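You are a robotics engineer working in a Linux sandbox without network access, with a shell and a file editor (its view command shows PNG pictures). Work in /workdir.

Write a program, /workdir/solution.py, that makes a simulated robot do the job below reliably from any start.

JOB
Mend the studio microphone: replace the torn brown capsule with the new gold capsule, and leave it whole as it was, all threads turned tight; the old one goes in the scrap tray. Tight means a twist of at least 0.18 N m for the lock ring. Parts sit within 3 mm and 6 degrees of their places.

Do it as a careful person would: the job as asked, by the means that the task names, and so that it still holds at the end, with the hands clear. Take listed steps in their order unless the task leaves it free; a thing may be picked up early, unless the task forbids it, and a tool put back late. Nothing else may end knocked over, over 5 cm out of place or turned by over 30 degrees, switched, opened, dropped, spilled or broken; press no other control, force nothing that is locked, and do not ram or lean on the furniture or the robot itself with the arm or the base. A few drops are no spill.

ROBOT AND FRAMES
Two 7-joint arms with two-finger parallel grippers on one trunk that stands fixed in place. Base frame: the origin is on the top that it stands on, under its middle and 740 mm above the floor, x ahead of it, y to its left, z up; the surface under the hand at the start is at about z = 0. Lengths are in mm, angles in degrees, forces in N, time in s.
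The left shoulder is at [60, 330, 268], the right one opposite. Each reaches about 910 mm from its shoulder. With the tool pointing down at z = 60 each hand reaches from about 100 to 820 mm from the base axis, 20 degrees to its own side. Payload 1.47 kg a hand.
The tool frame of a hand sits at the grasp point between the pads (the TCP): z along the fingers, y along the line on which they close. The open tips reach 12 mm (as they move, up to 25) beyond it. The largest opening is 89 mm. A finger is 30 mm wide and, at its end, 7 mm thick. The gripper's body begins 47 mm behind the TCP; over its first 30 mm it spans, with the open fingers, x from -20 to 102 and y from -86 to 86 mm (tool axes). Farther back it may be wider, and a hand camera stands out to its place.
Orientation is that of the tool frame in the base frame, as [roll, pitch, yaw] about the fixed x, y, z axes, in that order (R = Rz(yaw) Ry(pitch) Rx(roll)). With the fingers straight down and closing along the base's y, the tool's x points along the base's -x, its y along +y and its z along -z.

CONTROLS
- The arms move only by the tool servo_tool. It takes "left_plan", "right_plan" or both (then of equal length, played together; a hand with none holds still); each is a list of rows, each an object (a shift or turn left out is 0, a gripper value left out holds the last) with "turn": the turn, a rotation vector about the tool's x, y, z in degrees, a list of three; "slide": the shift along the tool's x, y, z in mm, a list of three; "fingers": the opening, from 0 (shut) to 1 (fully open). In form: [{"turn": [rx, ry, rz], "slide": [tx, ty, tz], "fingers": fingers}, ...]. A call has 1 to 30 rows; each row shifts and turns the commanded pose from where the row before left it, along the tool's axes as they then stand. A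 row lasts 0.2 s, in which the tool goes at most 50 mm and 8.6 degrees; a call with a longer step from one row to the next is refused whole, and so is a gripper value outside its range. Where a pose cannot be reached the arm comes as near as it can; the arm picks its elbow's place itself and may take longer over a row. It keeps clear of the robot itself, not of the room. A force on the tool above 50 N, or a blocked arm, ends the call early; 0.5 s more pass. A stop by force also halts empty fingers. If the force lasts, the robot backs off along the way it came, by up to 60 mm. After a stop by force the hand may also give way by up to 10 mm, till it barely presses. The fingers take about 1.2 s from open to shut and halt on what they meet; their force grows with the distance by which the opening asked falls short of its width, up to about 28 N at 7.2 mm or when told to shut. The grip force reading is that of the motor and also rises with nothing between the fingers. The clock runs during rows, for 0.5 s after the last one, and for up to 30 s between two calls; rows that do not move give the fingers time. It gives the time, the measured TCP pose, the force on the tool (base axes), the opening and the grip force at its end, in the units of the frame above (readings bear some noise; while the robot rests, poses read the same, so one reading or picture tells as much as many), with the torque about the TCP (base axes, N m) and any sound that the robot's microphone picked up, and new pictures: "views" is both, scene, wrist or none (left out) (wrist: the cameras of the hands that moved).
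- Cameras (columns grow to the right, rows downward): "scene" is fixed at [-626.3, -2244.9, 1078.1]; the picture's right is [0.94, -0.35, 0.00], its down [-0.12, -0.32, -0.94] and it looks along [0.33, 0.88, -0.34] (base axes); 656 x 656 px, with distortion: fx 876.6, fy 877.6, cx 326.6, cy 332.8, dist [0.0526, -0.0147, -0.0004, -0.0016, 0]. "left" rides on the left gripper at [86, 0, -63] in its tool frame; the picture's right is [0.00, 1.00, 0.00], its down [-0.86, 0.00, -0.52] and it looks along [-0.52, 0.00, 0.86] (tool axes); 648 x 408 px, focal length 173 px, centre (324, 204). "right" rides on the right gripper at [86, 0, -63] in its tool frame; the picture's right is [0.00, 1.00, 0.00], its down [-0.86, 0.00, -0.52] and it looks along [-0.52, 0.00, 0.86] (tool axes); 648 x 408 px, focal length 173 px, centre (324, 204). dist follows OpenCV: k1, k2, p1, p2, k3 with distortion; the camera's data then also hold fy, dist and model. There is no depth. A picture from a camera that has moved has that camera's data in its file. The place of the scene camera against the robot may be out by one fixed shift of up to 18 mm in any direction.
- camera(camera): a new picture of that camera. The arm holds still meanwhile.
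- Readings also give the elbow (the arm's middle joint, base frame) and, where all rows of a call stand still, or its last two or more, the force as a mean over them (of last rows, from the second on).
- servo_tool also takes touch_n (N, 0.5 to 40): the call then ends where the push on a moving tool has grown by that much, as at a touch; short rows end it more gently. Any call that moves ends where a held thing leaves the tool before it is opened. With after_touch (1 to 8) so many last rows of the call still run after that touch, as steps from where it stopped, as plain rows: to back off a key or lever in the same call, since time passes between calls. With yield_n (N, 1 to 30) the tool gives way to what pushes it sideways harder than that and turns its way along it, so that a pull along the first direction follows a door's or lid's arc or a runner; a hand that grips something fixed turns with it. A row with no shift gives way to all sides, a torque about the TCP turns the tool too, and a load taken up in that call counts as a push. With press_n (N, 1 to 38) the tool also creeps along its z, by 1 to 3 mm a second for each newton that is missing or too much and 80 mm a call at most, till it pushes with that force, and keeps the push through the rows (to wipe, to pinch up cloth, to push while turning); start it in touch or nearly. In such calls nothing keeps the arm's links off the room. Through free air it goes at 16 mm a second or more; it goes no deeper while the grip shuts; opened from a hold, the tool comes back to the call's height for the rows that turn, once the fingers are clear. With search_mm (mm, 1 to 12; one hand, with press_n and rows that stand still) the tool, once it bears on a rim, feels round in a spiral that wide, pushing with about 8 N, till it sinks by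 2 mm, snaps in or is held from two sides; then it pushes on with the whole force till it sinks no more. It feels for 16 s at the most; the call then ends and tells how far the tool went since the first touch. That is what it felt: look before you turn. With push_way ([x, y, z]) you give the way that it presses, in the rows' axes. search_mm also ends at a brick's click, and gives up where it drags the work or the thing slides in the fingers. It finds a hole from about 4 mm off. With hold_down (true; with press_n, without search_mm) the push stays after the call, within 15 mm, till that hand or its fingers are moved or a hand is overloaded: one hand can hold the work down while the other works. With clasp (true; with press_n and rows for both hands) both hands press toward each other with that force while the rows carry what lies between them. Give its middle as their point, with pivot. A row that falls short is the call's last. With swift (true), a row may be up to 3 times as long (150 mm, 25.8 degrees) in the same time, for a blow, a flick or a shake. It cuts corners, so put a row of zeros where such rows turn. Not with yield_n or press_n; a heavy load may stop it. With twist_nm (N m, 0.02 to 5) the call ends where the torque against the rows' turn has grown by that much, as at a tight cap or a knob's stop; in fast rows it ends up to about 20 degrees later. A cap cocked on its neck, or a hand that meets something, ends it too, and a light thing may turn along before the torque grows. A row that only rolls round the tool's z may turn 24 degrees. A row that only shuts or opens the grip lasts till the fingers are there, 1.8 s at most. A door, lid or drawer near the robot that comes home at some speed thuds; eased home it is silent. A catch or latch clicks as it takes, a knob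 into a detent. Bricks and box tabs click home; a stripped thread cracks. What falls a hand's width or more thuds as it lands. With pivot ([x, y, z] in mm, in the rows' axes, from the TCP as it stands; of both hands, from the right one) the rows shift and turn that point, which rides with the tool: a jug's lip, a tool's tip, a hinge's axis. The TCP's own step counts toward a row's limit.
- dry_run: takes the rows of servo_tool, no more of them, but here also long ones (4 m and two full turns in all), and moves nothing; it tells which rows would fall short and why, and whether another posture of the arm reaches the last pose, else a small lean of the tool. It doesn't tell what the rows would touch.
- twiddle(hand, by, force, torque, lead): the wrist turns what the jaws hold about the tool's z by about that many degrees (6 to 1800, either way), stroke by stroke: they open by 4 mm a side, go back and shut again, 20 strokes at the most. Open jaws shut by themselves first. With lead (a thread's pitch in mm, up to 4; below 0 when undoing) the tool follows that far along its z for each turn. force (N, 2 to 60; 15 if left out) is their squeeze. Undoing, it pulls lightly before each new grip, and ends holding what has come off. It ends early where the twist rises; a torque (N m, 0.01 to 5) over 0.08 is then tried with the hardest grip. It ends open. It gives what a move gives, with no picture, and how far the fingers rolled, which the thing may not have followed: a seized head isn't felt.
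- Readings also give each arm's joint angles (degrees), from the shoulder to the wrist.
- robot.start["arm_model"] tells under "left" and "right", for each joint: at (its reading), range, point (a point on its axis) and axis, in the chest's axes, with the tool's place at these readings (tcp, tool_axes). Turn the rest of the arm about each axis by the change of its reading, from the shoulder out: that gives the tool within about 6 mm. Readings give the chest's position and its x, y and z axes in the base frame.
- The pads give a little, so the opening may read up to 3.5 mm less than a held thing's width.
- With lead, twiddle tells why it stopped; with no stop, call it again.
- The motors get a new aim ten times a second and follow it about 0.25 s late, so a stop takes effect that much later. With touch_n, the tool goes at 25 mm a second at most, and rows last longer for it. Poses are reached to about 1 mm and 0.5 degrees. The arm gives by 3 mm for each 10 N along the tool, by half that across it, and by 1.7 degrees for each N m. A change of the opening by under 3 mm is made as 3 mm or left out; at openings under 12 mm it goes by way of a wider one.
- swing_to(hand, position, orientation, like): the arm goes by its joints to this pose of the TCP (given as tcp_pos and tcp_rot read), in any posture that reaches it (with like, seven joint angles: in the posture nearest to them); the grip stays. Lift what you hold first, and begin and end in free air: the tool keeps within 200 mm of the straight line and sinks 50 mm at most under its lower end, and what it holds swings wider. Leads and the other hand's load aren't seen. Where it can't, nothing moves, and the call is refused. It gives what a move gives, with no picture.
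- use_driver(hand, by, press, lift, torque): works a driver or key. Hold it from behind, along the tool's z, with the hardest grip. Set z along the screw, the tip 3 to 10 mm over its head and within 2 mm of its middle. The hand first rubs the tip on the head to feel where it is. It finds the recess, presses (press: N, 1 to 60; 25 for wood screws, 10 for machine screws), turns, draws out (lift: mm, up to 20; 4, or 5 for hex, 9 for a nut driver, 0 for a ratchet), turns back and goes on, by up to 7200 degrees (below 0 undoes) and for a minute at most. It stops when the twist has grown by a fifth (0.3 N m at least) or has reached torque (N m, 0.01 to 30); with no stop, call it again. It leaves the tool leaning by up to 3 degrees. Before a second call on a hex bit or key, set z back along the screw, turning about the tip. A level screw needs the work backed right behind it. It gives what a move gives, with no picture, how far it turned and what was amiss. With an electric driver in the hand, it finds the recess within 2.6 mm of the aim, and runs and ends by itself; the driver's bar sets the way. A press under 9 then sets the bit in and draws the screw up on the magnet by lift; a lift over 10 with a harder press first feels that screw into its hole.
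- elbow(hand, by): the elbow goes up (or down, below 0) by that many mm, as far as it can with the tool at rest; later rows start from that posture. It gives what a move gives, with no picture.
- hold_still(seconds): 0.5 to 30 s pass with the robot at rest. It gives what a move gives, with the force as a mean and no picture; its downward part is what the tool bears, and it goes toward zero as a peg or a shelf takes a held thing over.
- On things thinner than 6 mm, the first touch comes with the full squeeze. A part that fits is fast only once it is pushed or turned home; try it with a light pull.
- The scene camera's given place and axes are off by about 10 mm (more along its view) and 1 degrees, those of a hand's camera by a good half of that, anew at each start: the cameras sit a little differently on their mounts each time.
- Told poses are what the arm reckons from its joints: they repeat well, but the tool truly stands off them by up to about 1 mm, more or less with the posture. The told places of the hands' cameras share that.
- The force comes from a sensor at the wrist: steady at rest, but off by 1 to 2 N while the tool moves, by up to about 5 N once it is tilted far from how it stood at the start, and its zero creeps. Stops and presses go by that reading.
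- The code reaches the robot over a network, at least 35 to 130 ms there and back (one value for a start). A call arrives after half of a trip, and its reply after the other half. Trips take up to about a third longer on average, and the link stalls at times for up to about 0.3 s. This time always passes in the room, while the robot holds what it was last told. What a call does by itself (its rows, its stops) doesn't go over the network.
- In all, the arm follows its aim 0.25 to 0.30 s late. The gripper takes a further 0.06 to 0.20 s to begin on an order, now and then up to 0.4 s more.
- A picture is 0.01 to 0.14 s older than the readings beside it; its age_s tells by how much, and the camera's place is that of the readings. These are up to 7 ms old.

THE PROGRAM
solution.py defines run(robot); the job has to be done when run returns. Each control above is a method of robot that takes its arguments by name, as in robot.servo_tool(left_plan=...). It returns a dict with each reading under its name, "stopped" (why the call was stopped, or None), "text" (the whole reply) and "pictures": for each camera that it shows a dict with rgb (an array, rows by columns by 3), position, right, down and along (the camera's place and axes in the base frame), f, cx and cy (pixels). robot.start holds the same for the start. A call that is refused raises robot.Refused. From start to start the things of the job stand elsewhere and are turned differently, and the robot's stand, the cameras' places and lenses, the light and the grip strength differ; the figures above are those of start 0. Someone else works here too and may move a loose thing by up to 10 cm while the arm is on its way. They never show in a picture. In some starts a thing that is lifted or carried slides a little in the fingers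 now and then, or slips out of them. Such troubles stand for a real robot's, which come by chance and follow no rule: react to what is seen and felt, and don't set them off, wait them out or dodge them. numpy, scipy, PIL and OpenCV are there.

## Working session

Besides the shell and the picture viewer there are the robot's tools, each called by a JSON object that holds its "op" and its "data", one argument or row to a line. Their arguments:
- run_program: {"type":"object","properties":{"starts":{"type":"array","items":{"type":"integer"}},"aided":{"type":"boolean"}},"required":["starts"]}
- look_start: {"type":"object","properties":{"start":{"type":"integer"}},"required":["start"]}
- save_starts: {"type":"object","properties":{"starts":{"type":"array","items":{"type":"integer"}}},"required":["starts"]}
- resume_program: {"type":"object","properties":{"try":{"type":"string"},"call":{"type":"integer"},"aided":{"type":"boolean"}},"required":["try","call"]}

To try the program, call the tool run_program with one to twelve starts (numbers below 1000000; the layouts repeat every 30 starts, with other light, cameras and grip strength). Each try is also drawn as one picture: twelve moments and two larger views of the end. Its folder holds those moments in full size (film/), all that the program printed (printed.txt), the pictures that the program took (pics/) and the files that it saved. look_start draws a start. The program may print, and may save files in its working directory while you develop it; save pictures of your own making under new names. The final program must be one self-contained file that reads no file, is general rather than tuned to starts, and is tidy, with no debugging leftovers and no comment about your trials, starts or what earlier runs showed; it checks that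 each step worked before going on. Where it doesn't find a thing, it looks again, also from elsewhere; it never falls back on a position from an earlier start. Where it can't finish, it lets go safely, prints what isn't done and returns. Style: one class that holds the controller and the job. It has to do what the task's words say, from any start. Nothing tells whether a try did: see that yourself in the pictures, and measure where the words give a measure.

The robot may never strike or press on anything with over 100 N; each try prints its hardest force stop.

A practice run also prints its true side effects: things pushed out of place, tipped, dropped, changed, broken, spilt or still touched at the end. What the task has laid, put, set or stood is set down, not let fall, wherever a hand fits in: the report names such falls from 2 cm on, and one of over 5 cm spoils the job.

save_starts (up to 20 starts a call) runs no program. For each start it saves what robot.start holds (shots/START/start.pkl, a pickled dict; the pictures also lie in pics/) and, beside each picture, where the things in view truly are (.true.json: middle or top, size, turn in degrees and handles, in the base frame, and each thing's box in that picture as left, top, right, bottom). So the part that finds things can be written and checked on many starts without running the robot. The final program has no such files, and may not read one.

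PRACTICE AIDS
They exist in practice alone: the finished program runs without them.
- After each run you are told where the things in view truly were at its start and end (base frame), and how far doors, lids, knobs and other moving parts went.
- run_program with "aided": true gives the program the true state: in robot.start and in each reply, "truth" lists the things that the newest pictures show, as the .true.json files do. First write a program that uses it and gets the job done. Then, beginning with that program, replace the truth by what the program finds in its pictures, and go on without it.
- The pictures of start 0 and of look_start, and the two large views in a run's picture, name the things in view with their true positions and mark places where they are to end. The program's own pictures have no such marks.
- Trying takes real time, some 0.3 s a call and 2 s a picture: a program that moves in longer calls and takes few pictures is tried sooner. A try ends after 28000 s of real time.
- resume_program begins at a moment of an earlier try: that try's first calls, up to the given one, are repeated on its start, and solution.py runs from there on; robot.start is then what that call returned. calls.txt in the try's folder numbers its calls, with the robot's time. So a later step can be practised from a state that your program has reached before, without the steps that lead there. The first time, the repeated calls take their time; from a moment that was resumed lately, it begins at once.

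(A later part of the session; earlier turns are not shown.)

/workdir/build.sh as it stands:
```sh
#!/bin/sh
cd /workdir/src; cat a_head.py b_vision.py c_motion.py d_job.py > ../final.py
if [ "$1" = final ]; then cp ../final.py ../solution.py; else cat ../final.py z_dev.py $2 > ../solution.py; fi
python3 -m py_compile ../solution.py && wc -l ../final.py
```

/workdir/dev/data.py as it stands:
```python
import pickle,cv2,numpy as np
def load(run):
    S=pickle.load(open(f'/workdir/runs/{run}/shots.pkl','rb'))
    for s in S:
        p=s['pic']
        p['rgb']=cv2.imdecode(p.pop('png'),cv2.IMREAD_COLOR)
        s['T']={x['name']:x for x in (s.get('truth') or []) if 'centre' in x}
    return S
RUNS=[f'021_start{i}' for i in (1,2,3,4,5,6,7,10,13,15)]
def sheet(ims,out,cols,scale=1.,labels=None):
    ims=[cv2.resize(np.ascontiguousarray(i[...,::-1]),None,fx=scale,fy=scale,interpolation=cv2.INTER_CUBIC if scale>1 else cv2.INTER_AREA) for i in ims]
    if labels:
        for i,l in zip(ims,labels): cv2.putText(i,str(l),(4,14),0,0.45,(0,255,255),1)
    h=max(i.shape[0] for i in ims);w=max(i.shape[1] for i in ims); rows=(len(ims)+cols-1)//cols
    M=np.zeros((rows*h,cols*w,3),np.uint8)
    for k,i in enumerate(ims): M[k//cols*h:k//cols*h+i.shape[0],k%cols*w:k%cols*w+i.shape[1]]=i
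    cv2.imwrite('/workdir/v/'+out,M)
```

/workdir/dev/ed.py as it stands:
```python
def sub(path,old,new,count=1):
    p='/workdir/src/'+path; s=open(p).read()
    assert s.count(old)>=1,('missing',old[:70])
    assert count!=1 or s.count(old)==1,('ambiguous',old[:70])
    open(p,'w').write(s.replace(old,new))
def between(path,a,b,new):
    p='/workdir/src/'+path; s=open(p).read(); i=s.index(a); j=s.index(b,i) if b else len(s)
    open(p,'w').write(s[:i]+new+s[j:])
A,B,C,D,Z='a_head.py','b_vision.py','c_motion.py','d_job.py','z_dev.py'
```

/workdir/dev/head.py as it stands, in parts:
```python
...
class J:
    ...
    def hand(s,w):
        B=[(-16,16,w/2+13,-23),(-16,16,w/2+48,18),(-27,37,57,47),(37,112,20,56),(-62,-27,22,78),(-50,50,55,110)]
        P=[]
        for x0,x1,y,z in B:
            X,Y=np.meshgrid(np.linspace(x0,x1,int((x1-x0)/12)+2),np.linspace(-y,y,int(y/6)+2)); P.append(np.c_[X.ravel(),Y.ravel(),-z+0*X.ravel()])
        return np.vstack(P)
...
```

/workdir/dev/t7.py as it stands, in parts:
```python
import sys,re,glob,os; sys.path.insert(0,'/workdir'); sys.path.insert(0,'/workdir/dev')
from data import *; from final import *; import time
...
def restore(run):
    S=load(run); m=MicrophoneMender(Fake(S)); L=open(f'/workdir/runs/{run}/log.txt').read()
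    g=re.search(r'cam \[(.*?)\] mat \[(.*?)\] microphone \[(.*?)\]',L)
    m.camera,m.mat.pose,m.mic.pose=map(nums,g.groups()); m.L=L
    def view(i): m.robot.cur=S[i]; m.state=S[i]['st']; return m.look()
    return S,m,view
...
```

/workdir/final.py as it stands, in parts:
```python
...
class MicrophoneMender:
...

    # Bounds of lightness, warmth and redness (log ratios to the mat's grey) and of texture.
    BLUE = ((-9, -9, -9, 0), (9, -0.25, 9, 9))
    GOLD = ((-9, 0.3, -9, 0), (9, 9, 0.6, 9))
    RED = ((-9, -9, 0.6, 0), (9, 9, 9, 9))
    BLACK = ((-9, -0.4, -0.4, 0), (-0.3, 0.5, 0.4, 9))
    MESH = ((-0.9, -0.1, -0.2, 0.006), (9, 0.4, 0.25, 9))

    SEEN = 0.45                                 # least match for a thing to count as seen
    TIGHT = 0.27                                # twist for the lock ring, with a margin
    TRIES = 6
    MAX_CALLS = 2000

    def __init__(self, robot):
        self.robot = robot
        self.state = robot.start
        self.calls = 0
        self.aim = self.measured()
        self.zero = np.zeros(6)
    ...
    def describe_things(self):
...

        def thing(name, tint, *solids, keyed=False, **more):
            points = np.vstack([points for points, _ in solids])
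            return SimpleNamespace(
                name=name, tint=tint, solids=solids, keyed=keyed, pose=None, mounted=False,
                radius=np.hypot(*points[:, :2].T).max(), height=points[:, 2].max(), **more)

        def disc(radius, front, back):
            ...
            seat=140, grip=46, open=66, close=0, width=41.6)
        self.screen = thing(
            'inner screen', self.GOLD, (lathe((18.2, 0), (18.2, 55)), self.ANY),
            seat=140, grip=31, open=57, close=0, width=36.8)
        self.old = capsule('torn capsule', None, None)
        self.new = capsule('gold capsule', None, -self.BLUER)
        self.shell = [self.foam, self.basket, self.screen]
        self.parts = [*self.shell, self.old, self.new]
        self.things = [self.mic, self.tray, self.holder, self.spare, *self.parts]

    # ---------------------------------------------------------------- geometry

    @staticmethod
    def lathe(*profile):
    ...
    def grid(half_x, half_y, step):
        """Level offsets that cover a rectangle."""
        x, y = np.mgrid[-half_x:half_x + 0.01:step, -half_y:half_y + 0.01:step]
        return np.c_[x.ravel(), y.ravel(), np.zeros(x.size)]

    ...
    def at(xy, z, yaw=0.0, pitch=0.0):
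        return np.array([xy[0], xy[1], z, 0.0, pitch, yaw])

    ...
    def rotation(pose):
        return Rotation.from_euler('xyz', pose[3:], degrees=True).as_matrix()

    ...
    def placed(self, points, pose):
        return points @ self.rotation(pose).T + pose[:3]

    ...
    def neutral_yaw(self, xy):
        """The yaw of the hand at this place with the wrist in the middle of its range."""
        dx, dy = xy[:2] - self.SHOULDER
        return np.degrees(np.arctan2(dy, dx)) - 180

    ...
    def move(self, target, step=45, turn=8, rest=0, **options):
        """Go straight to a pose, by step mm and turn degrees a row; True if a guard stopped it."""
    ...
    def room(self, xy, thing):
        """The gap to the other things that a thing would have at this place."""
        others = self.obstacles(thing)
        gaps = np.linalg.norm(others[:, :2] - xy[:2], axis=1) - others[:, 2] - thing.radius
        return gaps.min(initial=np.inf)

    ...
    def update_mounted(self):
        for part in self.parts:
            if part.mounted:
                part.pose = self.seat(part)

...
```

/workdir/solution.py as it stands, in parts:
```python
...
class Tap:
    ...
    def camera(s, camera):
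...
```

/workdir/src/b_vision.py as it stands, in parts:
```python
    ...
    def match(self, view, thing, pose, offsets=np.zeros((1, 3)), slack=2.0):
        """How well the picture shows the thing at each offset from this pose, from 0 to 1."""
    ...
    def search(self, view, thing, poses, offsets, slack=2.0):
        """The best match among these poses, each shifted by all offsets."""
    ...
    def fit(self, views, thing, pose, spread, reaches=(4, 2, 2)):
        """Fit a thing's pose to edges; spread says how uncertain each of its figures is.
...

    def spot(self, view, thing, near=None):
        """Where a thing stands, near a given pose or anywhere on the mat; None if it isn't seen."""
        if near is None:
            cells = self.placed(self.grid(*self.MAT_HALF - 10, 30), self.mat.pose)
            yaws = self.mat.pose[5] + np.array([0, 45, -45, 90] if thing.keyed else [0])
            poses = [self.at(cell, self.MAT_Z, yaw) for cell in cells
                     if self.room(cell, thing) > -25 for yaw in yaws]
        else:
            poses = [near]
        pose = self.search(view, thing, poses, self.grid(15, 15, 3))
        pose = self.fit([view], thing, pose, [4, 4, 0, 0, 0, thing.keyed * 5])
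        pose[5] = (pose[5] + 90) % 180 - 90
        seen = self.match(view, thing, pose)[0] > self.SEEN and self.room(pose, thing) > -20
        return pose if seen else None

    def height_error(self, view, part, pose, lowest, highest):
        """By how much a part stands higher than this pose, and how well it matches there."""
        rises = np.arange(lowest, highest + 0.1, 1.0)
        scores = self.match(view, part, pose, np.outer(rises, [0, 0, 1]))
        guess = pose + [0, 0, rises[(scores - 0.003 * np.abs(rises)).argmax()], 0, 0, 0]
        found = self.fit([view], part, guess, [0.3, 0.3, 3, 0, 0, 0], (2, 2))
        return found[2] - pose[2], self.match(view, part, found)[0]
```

View /workdir/v/s.png

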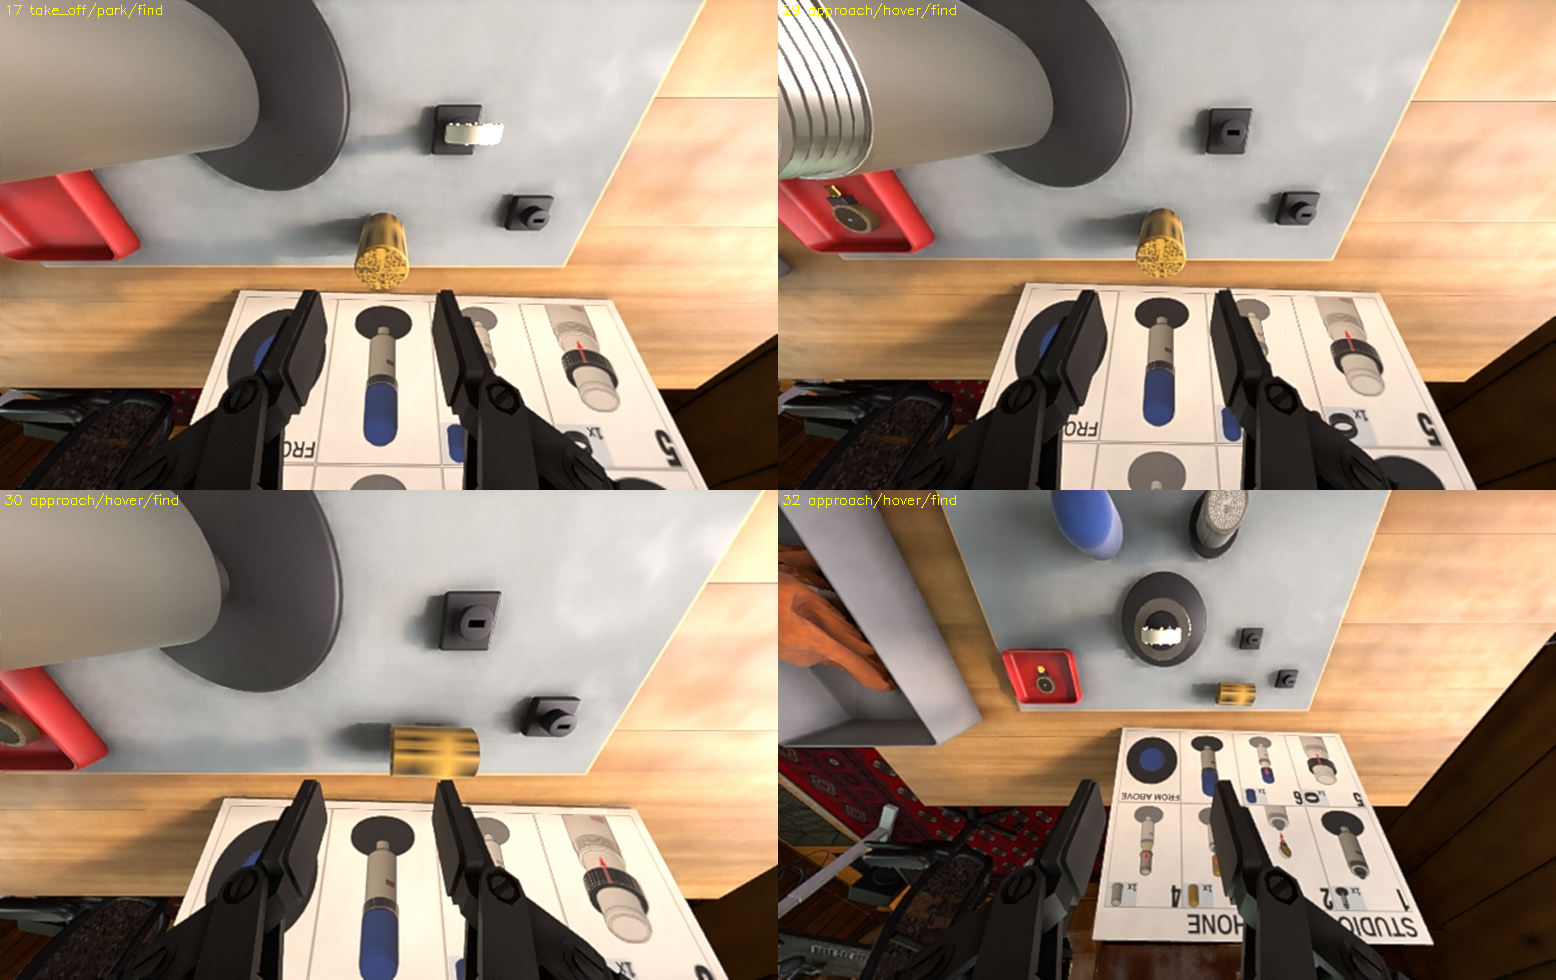

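```bash
cd /workdir; rm -rf dev/src_039; cp -r src dev/src_039; cd dev; cat > /tmp/e4.py <<'E'
import sys; sys.path.insert(0,'/workdir/dev')
from ed import *
sub(A, """    SEEN = 0.45                                 # least match for a thing to count as seen
""", """    SEEN = 0.45                                 # least match for a thing to count as seen
    TILTS = (-25, 50)                           # pitches of the hand that stand a fallen part up
""")
sub(A, """        def thing(name, tint, *solids, keyed=False, **more):
            points = np.vstack([points for points, _ in solids])
            return SimpleNamespace(
                name=name, tint=tint, solids=solids, keyed=keyed, pose=None, mounted=False,
                radius=np.hypot(*points[:, :2].T).max(), height=points[:, 2].max(), **more)
""", """        def thing(name, tint, *solids, **more):
            points = np.vstack([points for points, _ in solids])
            usual = dict(keyed=False, lying=False, pose=None, mounted=False,
                         radius=np.hypot(*points[:, :2].T).max(), height=points[:, 2].max())
            return SimpleNamespace(name=name, tint=tint, solids=solids, **{**usual, **more})

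        def fallen(part):                       # on its side, with its top toward -x
            solids = [(points[:, ::-1] * [-1, 1, 1] + [part.grip, 0, part.radius], contrast)
                      for points, contrast in part.solids]
            return thing(f'fallen {part.name}', part.tint, *solids, keyed=True, lying=True,
                         radius=part.radius, grip=29, open=part.open + 8, close=0, width=part.width)
""")
sub(A, """        self.things = [self.mic, self.tray, self.holder, self.spare, *self.parts]
""", """        self.things = [self.mic, self.tray, self.holder, self.spare, *self.parts]
        for part in self.shell:
            part.fallen = fallen(part)
            self.things.append(part.fallen)
""")
between(B, "    def spot(self, view, thing, near=None):", "    def height_error(", '''    def spot(self, view, thing, near=None):
        """Where a thing is, near a given pose or anywhere on the mat; None if it isn't seen."""
        poses, turns = [near], [0]
        if near is None:
            cells = self.placed(self.grid(*self.MAT_HALF - 10, 30), self.mat.pose)
            poses = [self.at(cell, self.MAT_Z, self.mat.pose[5]) for cell in cells
                     if self.room(cell, thing) > -25]
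            turns = [0, 45, -45, 90] if thing.keyed else [0]
        if thing.lying:
            turns = range(0, 360, 20)
        poses = [pose + [0, 0, 0, 0, 0, turn] for pose in poses for turn in turns]
        pose = self.search(view, thing, poses, self.grid(15, 15, 3))
        pose = self.fit([view], thing, pose, [4, 4, 0, 0, 0, thing.keyed * 5])
        if not thing.lying:
            pose[5] = (pose[5] + 90) % 180 - 90
        seen = self.match(view, thing, pose)[0] > self.SEEN and self.room(pose, thing) > -20
        return pose if seen else None

''')
E
python3 /tmp/e4.py; cd ..; ./build.sh; cd dev; cat > t12.py <<'E'
from t7 import *
for run,idx in (('039_start33200',[29,30,31,32,33,34,35,36]),('034_start19044',[29,30,33,35,81,82,83,84])):
    S,m,view=restore(run); m.screen.pose=None
    for i in idx:
        v=view(i); t=time.time(); out=[]
        for th in (m.screen,m.screen.fallen):
            p=m.spot(v,th); out.append(None if p is None else (p[[0,1,5]].round(0).tolist(),round(float(m.match(v,th,p)[0]),2)))
        print(run,i,v.hand[[0,1,2,5]].round(0),out,'%.0fs'%(time.time()-t))
E
python3 t12.py 2>&1 | grep -v -i warn
```

```text
1057 ../final.py
  print(run,'true',t['yaw']+90,'old',re.search('slot yaw (\S+)',m.L).group(1),out)
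039_start33200 29 [404. 160. 138.  -0.] [([404.0, 162.0, -0.0], 0.68), ([437.0, 132.0, 277.0], 0.72)] 12s
039_start33200 30 [404. 160.  97.  -0.] [([418.0, 185.0, -0.0], 0.53), ([409.0, 200.0, 263.0], 0.83)] 14s
039_start33200 31 [418. 185.  98.  -0.] [None, ([405.0, 192.0, 82.0], 0.87)] 17s
039_start33200 32 [375.  80. 301.  -0.] [([403.0, 194.0, -0.0], 0.68), ([406.0, 198.0, 267.0], 0.94)] 6s
039_start33200 33 [407. 193.  97.  -0.] [None, ([405.0, 192.0, 84.0], 0.85)] 15s
039_start33200 34 [405. 208.  98.  15.] [([405.0, 182.0, -0.0], 0.47), ([405.0, 199.0, 273.0], 0.79)] 16s
039_start33200 35 [405. 182.  98.  -0.] [None, ([405.0, 192.0, 83.0], 0.82)] 15s
039_start33200 36 [375.  80. 301.  -0.] [([402.0, 194.0, -0.0], 0.69), ([406.0, 198.0, 266.0], 0.94)] 6s
034_start19044 29 [265. -49. 123.  -0.] [([264.0, -48.0, -0.0], 0.94), ([274.0, -47.0, 197.0], 0.71)] 7s
034_start19044 30 [305. 130. 242.  -0.] [([393.0, 135.0, -0.0], 0.55), ([218.0, -32.0, 140.0], 0.87)] 5s
034_start19044 33 [ 208.   -4.  123. -255.] [([208.0, -37.0, -0.0], 0.45), ([211.0, -28.0, 320.0], 0.77)] 7s
034_start19044 35 [ 411. -134.  124.  -60.] [None, None] 19s
034_start19044 81 [345. -19. 300.   0.] [([385.0, -64.0, -0.0], 0.56), ([212.0, -27.0, 324.0], 0.79)] 5s
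034_start19044 82 [211. -24. 123. -60.] [([214.0, -20.0, -0.0], 0.52), ([213.0, -29.0, 324.0], 0.95)] 12s
034_start19044 83 [213. -20. 123. -60.] [([217.0, -16.0, -0.0], 0.59), ([212.0, -29.0, 325.0], 0.95)] 13s
034_start19044 84 [216. -16. 124. -60.] [([214.0, -20.0, -0.0], 0.51), ([213.0, -29.0, 325.0], 0.96)] 13s
```

```bash
cd /workdir; cat > dev/resume_head.py <<'E'

import re, types
def restored(robot, cls, log, wrap=lambda r: r):
    nums = lambda t: np.array([float(x) for x in t.split()])
    r = robot.camera(camera='right')
    fake = types.SimpleNamespace(start=dict(robot.start, pictures=r['pictures']), Refused=robot.Refused, servo_tool=robot.servo_tool, camera=robot.camera, dry_run=robot.dry_run)
    m = cls(wrap(fake))
    m.camera, m.mat.pose, m.mic.pose, m.tray.pose, m.holder.pose, m.spare.pose = map(nums, re.findall(r'\[(.*?)\]', log))
    return m
E
L=$(grep ' cam \[' runs/039_start33200/log.txt); cat final.py dev/resume_head.py > solution.py; cat >> solution.py <<E
LOG = '''$L'''
def run(robot):
    m = restored(robot, MicrophoneMender, LOG)
    m.new.mounted = True; m.update_mounted()
    m.move(m.at((404, 160), 250)); m.move(m.at((305, 80), 250))
    first = True
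    for y in range(-200, 401, 100):
        line = []
        for x in (205, 305, 405):
            s = ''
            for yaw in range(0, -316, -45):
                if abs(yaw - m.neutral_yaw(np.array([x, y]))) > 170: s += '.'; continue
                rows = [{'turn': [0, 0, -yaw / 2]}, {'slide': (np.r_[x - 305, y - 80, 0] @ m.rotation(m.at((0, 0), 0, yaw / 2)) @ m.DOWN).tolist()}, {'turn': [0, 0, -yaw / 2]}, {'slide': [0, 0, 209]}, {'turn': [0, -25, 0]}, {'turn': [0, 75, 0]}]
                r = robot.dry_run(right_plan=rows); t = r['text']
                bad = re.findall(r'[Rr]ow (\d+)', t)
                if first and bad: print({k: v for k, v in r.items() if k != 'pictures'}); first = False
                s += bad[0] if bad else 'o'
            line.append(s)
        print(y, *line)
    print(robot.dry_run(right_plan=[{'slide': [0, 0, 5]}]))
E
```

```text
(no output)
```

{"op": "resume_program", "data": {
  "try": "039_start33200",
  "call": 253
}}

```text
start 33200: the program ran to its end; ended at 406 s after 154 calls; force stops 0; side effects: none; picture: runs/040_start33200/film.png
truly, at the start (base frame, mm): windscreen middle [305.0, 80.0, 199.0], turned -90.0 degrees; new gold capsule middle [325.0, 210.0, 44.0], turned -90.0 degrees; lock ring middle [305.0, 80.0, 151.0], turned -90.0 degrees; mic scrap top [380.0, -110.0, 16.0], turned -90.0 degrees; studio microphone middle [305.0, 80.0, 90.0], turned -90.0 degrees; scrap tray middle [380.0, -110.0, 23.0], turned -90.0 degrees; microphone board middle [305.0, 80.0, 16.0], turned -90.0 degrees; microphone leaflet middle [584.0, 207.0, 133.0], turned -92.0 degrees
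truly, at the end (base frame, mm): inner screen middle [406.0, 194.0, 30.0], turned -2.0 degrees; head basket middle [203.0, 141.0, 45.0], turned -90.0 degrees; windscreen middle [205.0, 2.0, 49.0], turned -91.0 degrees; new gold capsule middle [305.0, 80.0, 181.0], turned -90.0 degrees; lock ring middle [203.0, 139.0, 20.0], turned -180.0 degrees; torn brown capsule middle [385.0, -114.0, 20.0], turned -88.0 degrees; mic scrap top [380.0, -110.0, 16.0], turned -90.0 degrees; studio microphone middle [305.0, 80.0, 90.0], turned -90.0 degrees; microphone board middle [305.0, 80.0, 16.0], turned -90.0 degrees; scrap tray middle [380.0, -110.0, 23.0], turned -90.0 degrees; microphone leaflet middle [584.0, 207.0, 133.0], turned -92.0 degrees
{'stopped': None, 'text': "right hand would fall short: row 5, 6 (row 5: the arm would meet the robot's body; short by 0.0 mm and 22.0 degrees; another posture of the arm reaches the last pose)", 'right hand would fall short': "row 5, 6 (row 5: the arm would meet the robot's body; short by 0.0 mm and 22.0 degrees; another posture of the arm reaches the last pose)"}
-200 5o666o5. oooooooo oooooooo
-100 oo66ooo. ooooooo. oooooooo
0 oooo6oo. ooooooo. ooooooo.
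100 ooooo6o. ooooooo. ooooooo.
200 o5oo666. oooooo6. 6oo5oo6.
300 4445664. 6o55666. 2222222.
400 2222222. 2222222. 2222222.
{'stopped': None, 'text': 'every row is in reach', 'every row is in reach': '', 'pictures': {}}
```

```bash
cd /workdir && ls && cat build.sh && wc -l src/* && cat src/a_head.py src/b_vision.py
```

```text
__pycache__
build.sh
cams.py
dev
final.py
mont.py
pics
runs
shots
solution.py
src
start0
v
#!/bin/sh
cd /workdir/src; cat a_head.py b_vision.py c_motion.py d_job.py > ../final.py
if [ "$1" = final ]; then cp ../final.py ../solution.py; else cat ../final.py z_dev.py $2 > ../solution.py; fi
python3 -m py_compile ../solution.py && wc -l ../final.py
  169 src/a_head.py
  206 src/b_vision.py
  229 src/c_motion.py
  453 src/d_job.py
   57 src/z_dev.py
 1114 total
"""Replace the capsule of a studio microphone, using the right hand, its camera and its force sensor.

Lengths are in mm, angles in degrees, forces in N and torques in N m. A pose is
(x, y, z, roll, pitch, yaw) in the base frame. That of a thing belongs to the middle of its
foot, and that of the hand to its TCP, with all angles zero for fingers that point down.
"""
from contextlib import suppress
from types import SimpleNamespace

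import cv2
import numpy as np
from scipy.spatial.transform import Rotation


class MicrophoneMender:
    """Takes the microphone apart, swaps its capsule and puts it together again.

    A step that goes wrong raises RuntimeError and is tried again after a fresh look.
    """

    DOWN = np.diag([-1.0, 1.0, -1.0])           # tool axes with the fingers down
    SHOULDER = np.array([60.0, -330.0])
    LEFT_SHOULDER = np.array([60.0, 330.0])
    MAT_Z = 12.0                                # thickness of the board that carries the mat
    MAT_HALF = np.array([136.4, 256.2])
    IN_HOLDER = 10.0                            # height of a capsule's foot in a holder
    PALM = 47.0                                 # from the TCP back to the gripper's body
    TIPS = 25.0                                 # from the TCP to the shut fingertips
    RING = 57.7                                 # diameter of the lock ring
    PITCH = 2.0                                 # of its thread

    # How the colour changes across an outline, from the thing to what lies around it.
    ANY = np.zeros(3)
    DARKER = np.array([0.58, 0.58, 0.58])
    BLUER = np.array([0.75, 0.0, -0.75])
    REDDER = np.array([-0.7, 0.7, 0.0])

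    # Bounds of lightness, warmth and redness (log ratios to the mat's grey) and of texture.
    BLUE = ((-9, -9, -9, 0), (9, -0.25, 9, 9))
    GOLD = ((-9, 0.3, -9, 0), (9, 9, 0.6, 9))
    RED = ((-9, -9, 0.6, 0), (9, 9, 9, 9))
    BLACK = ((-9, -0.4, -0.4, 0), (-0.3, 0.5, 0.4, 9))
    MESH = ((-0.9, -0.1, -0.2, 0.006), (9, 0.4, 0.25, 9))

    SEEN = 0.45                                 # least match for a thing to count as seen
    TILTS = (-25, 50)                           # pitches of the hand that stand a fallen part up
    TIGHT = 0.27                                # twist for the lock ring, with a margin
    TRIES = 6
    MAX_CALLS = 2000

    def __init__(self, robot):
        self.robot = robot
        self.state = robot.start
        self.calls = 0
        self.aim = self.measured()
        self.zero = np.zeros(6)
        self.held = None                        # the part in the jaws
        self.slid = 0.0                         # how far it has slid down in them
        self.lost = None                        # a part that has got away
        self.heard = ''
        self.undone = 0.0                       # how much of the lock ring's thread is undone
        self.unlocked = False                   # whether it is off its thread

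        picture = robot.start['pictures']['right']
        tool = self.rotation(self.aim) @ self.DOWN
        self.mount = (picture['position'] - self.aim[:3]) @ tool
        self.lens = tool.T @ np.column_stack([picture[axis] for axis in ('right', 'down', 'along')])
        self.camera = np.zeros(6)               # calibrated error of that mount
        self.describe_things()

    # ---------------------------------------------------------------- what the things look like

    def describe_things(self):
        """Give each thing its convex solids, of which later ones hide earlier ones.

        A part also has the height of its foot on the microphone (seat), the height of the TCP
        over that foot (grip), and the opening to approach it, to hold it and to expect then.
        """
        lathe, box = self.lathe, self.box

        def thing(name, tint, *solids, **more):
            points = np.vstack([points for points, _ in solids])
            usual = dict(keyed=False, lying=False, pose=None, mounted=False,
                         radius=np.hypot(*points[:, :2].T).max(), height=points[:, 2].max())
            return SimpleNamespace(name=name, tint=tint, solids=solids, **{**usual, **more})

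        def fallen(part):                       # on its side, with its top toward -x
            solids = [(points[:, ::-1] * [-1, 1, 1] + [part.grip, 0, part.radius], contrast)
                      for points, contrast in part.solids]
            return thing(f'fallen {part.name}', part.tint, *solids, keyed=True, lying=True,
                         radius=part.radius, grip=29, open=part.open + 8, close=0, width=part.width)

        def disc(radius, front, back):
            return lathe((radius, front), (radius, back))[:, [2, 0, 1]] + [0, 0, 29.4]

        def capsule(name, tint, face):
            return thing(name, tint, (box(1.5, 3.7, 0.8, 9), self.ANY),
                         (box(2.9, 6.75, 9.2, 17), self.ANY), (disc(13.85, -3.8, 3.8), self.ANY),
                         (disc(10.9, -4.3, -4.3), face),
                         keyed=True, seat=147, grip=35, open=48, close=0, width=27.6)

        self.mat = thing('mat', None, (box(*self.MAT_HALF, 0, 0), self.BLUER))
        self.mic = thing('microphone', self.BLACK, (lathe((59.3, 0), (59.3, 11.1)), self.DARKER),
                         (lathe((12, 11), (26, 45), (26, 140), (10, 156)), None))
        tray = np.vstack([box(36.5, 46.9, 0, 0), box(42.4, 43.9, 22, 22), box(36.4, 49.9, 22, 22)])
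        self.tray = thing('scrap tray', self.RED, (tray, self.REDDER), keyed=True)
        holder = (np.vstack([box(14, 14.5, 0, 7.4), lathe((9, 19))]), self.DARKER)
        self.holder = thing(
            'gold capsule in its holder', None, holder, (box(2.9, 6.75, 19, 27), None),
            (disc(13.85, -3.8, 3.8) + [0, 0, self.IN_HOLDER], self.ANY), keyed=True)
        self.spare = thing('empty holder', self.BLACK, holder, keyed=True)
        self.foam = thing(                      # held lightly, or it clamps the basket inside it
            'windscreen', self.BLUE,
            (lathe((28.9, 0), (28.9, 52), (27.6, 62), (25.7, 66), (17, 70), (5, 73)), self.ANY),
            seat=150, grip=30, open=78, close=56.3, width=57)
        self.basket = thing(                    # the loose lock ring rides on its flange
            'head basket', self.MESH, (lathe((self.RING / 2, 0), (self.RING / 2, 15.8)), self.DARKER),
            (lathe((20.8, 16), (20.8, 63.8), (19.9, 66)), self.ANY),
            seat=140, grip=46, open=66, close=0, width=41.6)
        self.screen = thing(
            'inner screen', self.GOLD, (lathe((18.2, 0), (18.2, 55)), self.ANY),
            seat=140, grip=31, open=57, close=0, width=36.8)
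        self.old = capsule('torn capsule', None, None)
        self.new = capsule('gold capsule', None, -self.BLUER)
        self.shell = [self.foam, self.basket, self.screen]
        self.parts = [*self.shell, self.old, self.new]
        self.things = [self.mic, self.tray, self.holder, self.spare, *self.parts]
        for part in self.shell:
            part.fallen = fallen(part)
            self.things.append(part.fallen)

    # ---------------------------------------------------------------- geometry

    @staticmethod
    def lathe(*profile):
        """Points of a round solid, from its (radius, height) pairs."""
        angle = np.linspace(0, 2 * np.pi, 64, endpoint=False)
        return np.vstack([np.c_[r * np.cos(angle), r * np.sin(angle), np.full(64, z)]
                          for r, z in profile])

    @staticmethod
    def box(half_x, half_y, bottom, top):
        return np.array([[x, y, z] for x in (-half_x, half_x) for y in (-half_y, half_y)
                         for z in (bottom, top)], float)

    @staticmethod
    def grid(half_x, half_y, step):
        """Level offsets that cover a rectangle."""
        x, y = np.mgrid[-half_x:half_x + 0.01:step, -half_y:half_y + 0.01:step]
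        return np.c_[x.ravel(), y.ravel(), np.zeros(x.size)]

    @staticmethod
    def at(xy, z, yaw=0.0, pitch=0.0):
        return np.array([xy[0], xy[1], z, 0.0, pitch, yaw])

    @staticmethod
    def rotation(pose):
        return Rotation.from_euler('xyz', pose[3:], degrees=True).as_matrix()

    @staticmethod
    def pose_of(position, rotation):
        return np.r_[position, Rotation.from_matrix(rotation).as_euler('xyz', degrees=True)]

    def placed(self, points, pose):
        return points @ self.rotation(pose).T + pose[:3]

    def middle(self, thing, pose):
        return self.placed(np.array([0, 0, thing.height / 2]), pose)

    # ---------------------------------------------------------------- vision

    def look(self):
        """Take a picture with the right hand's camera."""
        picture = self.robot.camera(camera='right')['pictures']['right']
        rgb = picture['rgb'].astype(np.float32)
        view = SimpleNamespace(
            rgb=rgb, log=np.log(cv2.GaussianBlur(rgb, (0, 0), 0.8) + 12), hand=self.measured(),
            opening=self.state['right_gripper_width'], f=picture['f'],
            centre=np.array([picture['cx'], picture['cy']]))
        grey = view.log.reshape(-1, 3)
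        if self.mat.pose is not None:
            spots = self.project(view, self.placed(self.grid(*self.MAT_HALF - 8, 6), self.mat.pose))
            spots = spots[self.uncovered(self.cover(view, self.mat, self.mat.pose), spots)]
            if len(spots):
                grey = self.sample(view.log, spots)
        mix = np.array([[1 / 3, 1, 1], [1 / 3, 0, -1], [1 / 3, -1, 0]], np.float32)
        tint = (view.log - np.median(grey, axis=0)) @ mix
        grain = np.abs(tint[..., 0] - cv2.GaussianBlur(tint[..., 0], (0, 0), 2))
        view.tint = np.dstack([tint, cv2.medianBlur(grain, 5)])
        return view

    def camera_pose(self, view, error):
        tool = self.rotation(view.hand) @ self.DOWN
        return view.hand[:3] + tool @ (self.mount + error[:3]), tool @ self.lens @ self.rotation(error)

    def project(self, view, points, error=None):
        position, axes = self.camera_pose(view, self.camera if error is None else error)
        local = (points - position) @ axes
        return view.centre + view.f * local[..., :2] / np.maximum(local[..., 2:], 10)

    @staticmethod
    def sample(image, pixels):
        flat = pixels.reshape(-1, pixels.shape[-2], 2).astype(np.float32)
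        values = cv2.remap(image, flat, None, cv2.INTER_LINEAR, borderMode=cv2.BORDER_REPLICATE)
        return values.reshape(*pixels.shape[:-1], -1)

    @staticmethod
    def paint(mask, pixels):
        """Mark the convex hull of these pixels, a little grown."""
        hull = cv2.convexHull(np.clip(pixels, -4000, 4000).round().astype(np.int32))
        cv2.fillConvexPoly(mask, hull, 1)
        cv2.polylines(mask, [hull], True, 1, 4)

    @staticmethod
    def uncovered(mask, pixels):
        column, row = np.moveaxis(pixels.round().astype(int), -1, 0)
        return mask[row.clip(0, mask.shape[0] - 1), column.clip(0, mask.shape[1] - 1)] == 0

    def cover(self, view, thing, pose):
        """Mask of the picture's border, the hand and whatever stands in front of this thing."""
        mask = np.ones(view.rgb.shape[:2], np.uint8)
        if thing is self.held:
            foot = self.project(view, view.hand[:3] - [0, 0, thing.grip - 8])
            mask[5:int(foot[1]) if thing is self.foam else None] = 0
            return mask
        mask[5:int(0.8 * len(mask)), 5:-5] = 0
        for side in (-1, 1):
            tip = self.box(16, 6.5, -25, 20) + [0, side * (view.opening / 2 + 6.5), 0]
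            link = self.box(18, 24, 12, 50) + [-2, side * (view.opening / 2 + 26), 0]
            for solid in (tip, link):
                self.paint(mask, self.project(view, self.placed(solid, view.hand)))
        eye = self.camera_pose(view, self.camera)[0]
        depth = np.inf if thing is self.mat else np.linalg.norm(self.middle(thing, pose) - eye)
        for other in self.things:
            if other is self.held:
                solids = [self.placed(points - [0, 0, other.grip], view.hand)
                          for points, _ in other.solids]
            elif other is thing or other.pose is None:
                continue
            elif np.linalg.norm(self.middle(other, other.pose) - eye) < depth:
                solids = [self.placed(points, other.pose) for points, _ in other.solids]
            else:
                continue
            for solid in solids:
                self.paint(mask, self.project(view, solid))
        return mask

    def outline(self, view, thing, pose, gap):
        """Points on a thing's outline, gap pixels apart, with outward normals and contrasts."""
        own = np.zeros(view.rgb.shape[:2], np.uint8)
        pieces = []
        for points, contrast in reversed(thing.solids):
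            pixels = self.project(view, self.placed(points, pose))
            if contrast is not None:
                start = cv2.convexHull(pixels.astype(np.float32), returnPoints=False).ravel()
                end = np.roll(start, -1)
                side = pixels[end] - pixels[start]
                length = np.linalg.norm(side, axis=1) + 1e-9
                run = np.r_[0, np.cumsum(length)]
                along = np.linspace(0, run[-1], int(np.clip(run[-1] / gap, 24, 1200 / gap)), False)
                k = np.searchsorted(run, along, 'right') - 1
                share = ((along - run[k]) / length[k])[:, None]
                edge = points[start[k]] * (1 - share) + points[end[k]] * share
                normal = side[k, ::-1] * [1, -1] / length[k, None]
                clear = self.uncovered(own, self.project(view, self.placed(edge, pose)))
                pieces.append(np.c_[edge, normal, np.tile(contrast, (len(k), 1))][clear])
            self.paint(own, pixels)
        return np.split(np.vstack(pieces), [3, 5], axis=1)

    @staticmethod
    def strength(change, contrast):
        """How strong a change of colour is, counting only the way that the contrast allows."""
        return np.where(contrast.any(-1), (change * contrast).sum(-1).clip(0),
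                        np.linalg.norm(change, axis=-1))

    def match(self, view, thing, pose, offsets=np.zeros((1, 3)), slack=2.0):
        """How well the picture shows the thing at each offset from this pose, from 0 to 1."""
        points, normal, contrast = self.outline(view, thing, pose, 3 * slack)
        pixels = self.project(view, self.placed(points, pose) + offsets[:, None])
        visible = self.uncovered(self.cover(view, thing, pose), pixels)
        across, along = slack * normal, slack * normal[:, ::-1] * [1, -1]
        outside, inside, ahead, behind = (self.sample(view.log, pixels + step)
                                          for step in (across, -across, along, -along))
        edge = self.strength(outside - inside, contrast) - np.linalg.norm(ahead - behind, axis=-1)
        needed = 12 if thing is self.held else 0.6 * len(points)
        weight = visible / np.maximum(visible.sum(1, keepdims=True), needed)
        score = (np.tanh(edge.clip(0) / 0.15) * weight).sum(1)
        if thing.tint and thing is not self.held:
            middle = pixels.mean(1, keepdims=True)
            tints = np.array([self.sample(view.tint, middle + share * (pixels - middle))
                              for share in (0.5, 0.8)])
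            fitting = ((tints > thing.tint[0]) & (tints < thing.tint[1])).all(-1).mean(0)
            score *= ((fitting * weight).sum(1) / 0.5).clip(0, 1)
        return score

    def search(self, view, thing, poses, offsets, slack=2.0):
        """The best match among these poses, each shifted by all offsets."""
        best = (0.0, poses[0])
        for pose in poses:
            scores = self.match(view, thing, pose, offsets, slack)
            if scores.max() > best[0]:
                best = (scores.max(), pose + np.r_[offsets[scores.argmax()], 0, 0, 0])
        return best[1]

    def edges(self, view, thing, pose, reach):
        """Pair outline points with the picture's edges that lie within reach pixels of them."""
        points, normal, contrast = self.outline(view, thing, pose, 2)
        pixels = self.project(view, self.placed(points, pose))
        steps = np.arange(-reach - 1, reach + 1.01, 0.5)
        line = pixels + steps[:, None, None] * normal
        profile = np.mean([self.sample(view.rgb, line + k * normal[:, ::-1] * [1, -1])
                           for k in (-1, 0, 1)], axis=0)
        slope, steps = self.strength(profile[2:] - profile[:-2], contrast), steps[1:-1]
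        peak = 1 + (slope * np.exp(-0.5 * (steps[:, None] / reach) ** 2))[1:-1].argmax(0)
        before, top, after = (slope[peak + k, np.arange(len(peak))] for k in (-1, 0, 1))
        shift = (before - after) / np.minimum(before - 2 * top + after, -1e-6)
        found = pixels + normal * (steps[peak] + 0.25 * shift.clip(-1, 1))[:, None]
        good = top >= np.maximum(np.maximum(before, after), 3)
        good &= self.uncovered(self.cover(view, thing, pose), pixels)
        return points[good], found[good], normal[good]

    def fit(self, views, thing, pose, spread, reaches=(4, 2, 2)):
        """Fit a thing's pose to edges; spread says how uncertain each of its figures is.

        With six more entries in spread, the camera's mount is calibrated along with it.
        """
        prior = np.r_[pose, self.camera]
        free = np.flatnonzero(spread)
        stiffness = np.asarray(spread, float)[free] ** -2
        guess = prior.copy()

        def misses(pairs, values):
            return np.concatenate([
                ((self.project(view, self.placed(points, values[:6]), values[6:]) - found)
                 * normal).sum(1) for view, (points, found, normal) in zip(views, pairs)])

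        for reach in reaches:
            pairs = [self.edges(view, thing, guess[:6], reach) for view in views]
            noise = max(0.3, reach / 6)
            for width in (2, 1, 1, 1):
                miss = misses(pairs, guess)
                slopes = np.array([(misses(pairs, guess + 0.05 * unit) - miss) / 0.05
                                   for unit in np.eye(12)[free]])
                weighted = slopes / (1 + (miss / (noise * width)) ** 2) / (2 * noise) ** 2
                guess[free] -= np.linalg.solve(weighted @ slopes.T + np.diag(stiffness),
                                               weighted @ miss + stiffness * (guess - prior)[free])
            self.camera = guess[6:].copy()
        return guess[:6]

    def spot(self, view, thing, near=None):
        """Where a thing is, near a given pose or anywhere on the mat; None if it isn't seen."""
        poses, turns = [near], [0]
        if near is None:
            cells = self.placed(self.grid(*self.MAT_HALF - 10, 30), self.mat.pose)
            poses = [self.at(cell, self.MAT_Z, self.mat.pose[5]) for cell in cells
                     if self.room(cell, thing) > -25]
            turns = [0, 45, -45, 90] if thing.keyed else [0]
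        if thing.lying:
            turns = range(0, 360, 20)
        poses = [pose + [0, 0, 0, 0, 0, turn] for pose in poses for turn in turns]
        pose = self.search(view, thing, poses, self.grid(15, 15, 3))
        pose = self.fit([view], thing, pose, [4, 4, 0, 0, 0, thing.keyed * 5])
        if not thing.lying:
            pose[5] = (pose[5] + 90) % 180 - 90
        seen = self.match(view, thing, pose)[0] > self.SEEN and self.room(pose, thing) > -20
        return pose if seen else None

    def height_error(self, view, part, pose, lowest, highest):
        """By how much a part stands higher than this pose, and how well it matches there."""
        rises = np.arange(lowest, highest + 0.1, 1.0)
        scores = self.match(view, part, pose, np.outer(rises, [0, 0, 1]))
        guess = pose + [0, 0, rises[(scores - 0.003 * np.abs(rises)).argmax()], 0, 0, 0]
        found = self.fit([view], part, guess, [0.3, 0.3, 3, 0, 0, 0], (2, 2))
        return found[2] - pose[2], self.match(view, part, found)[0]
```

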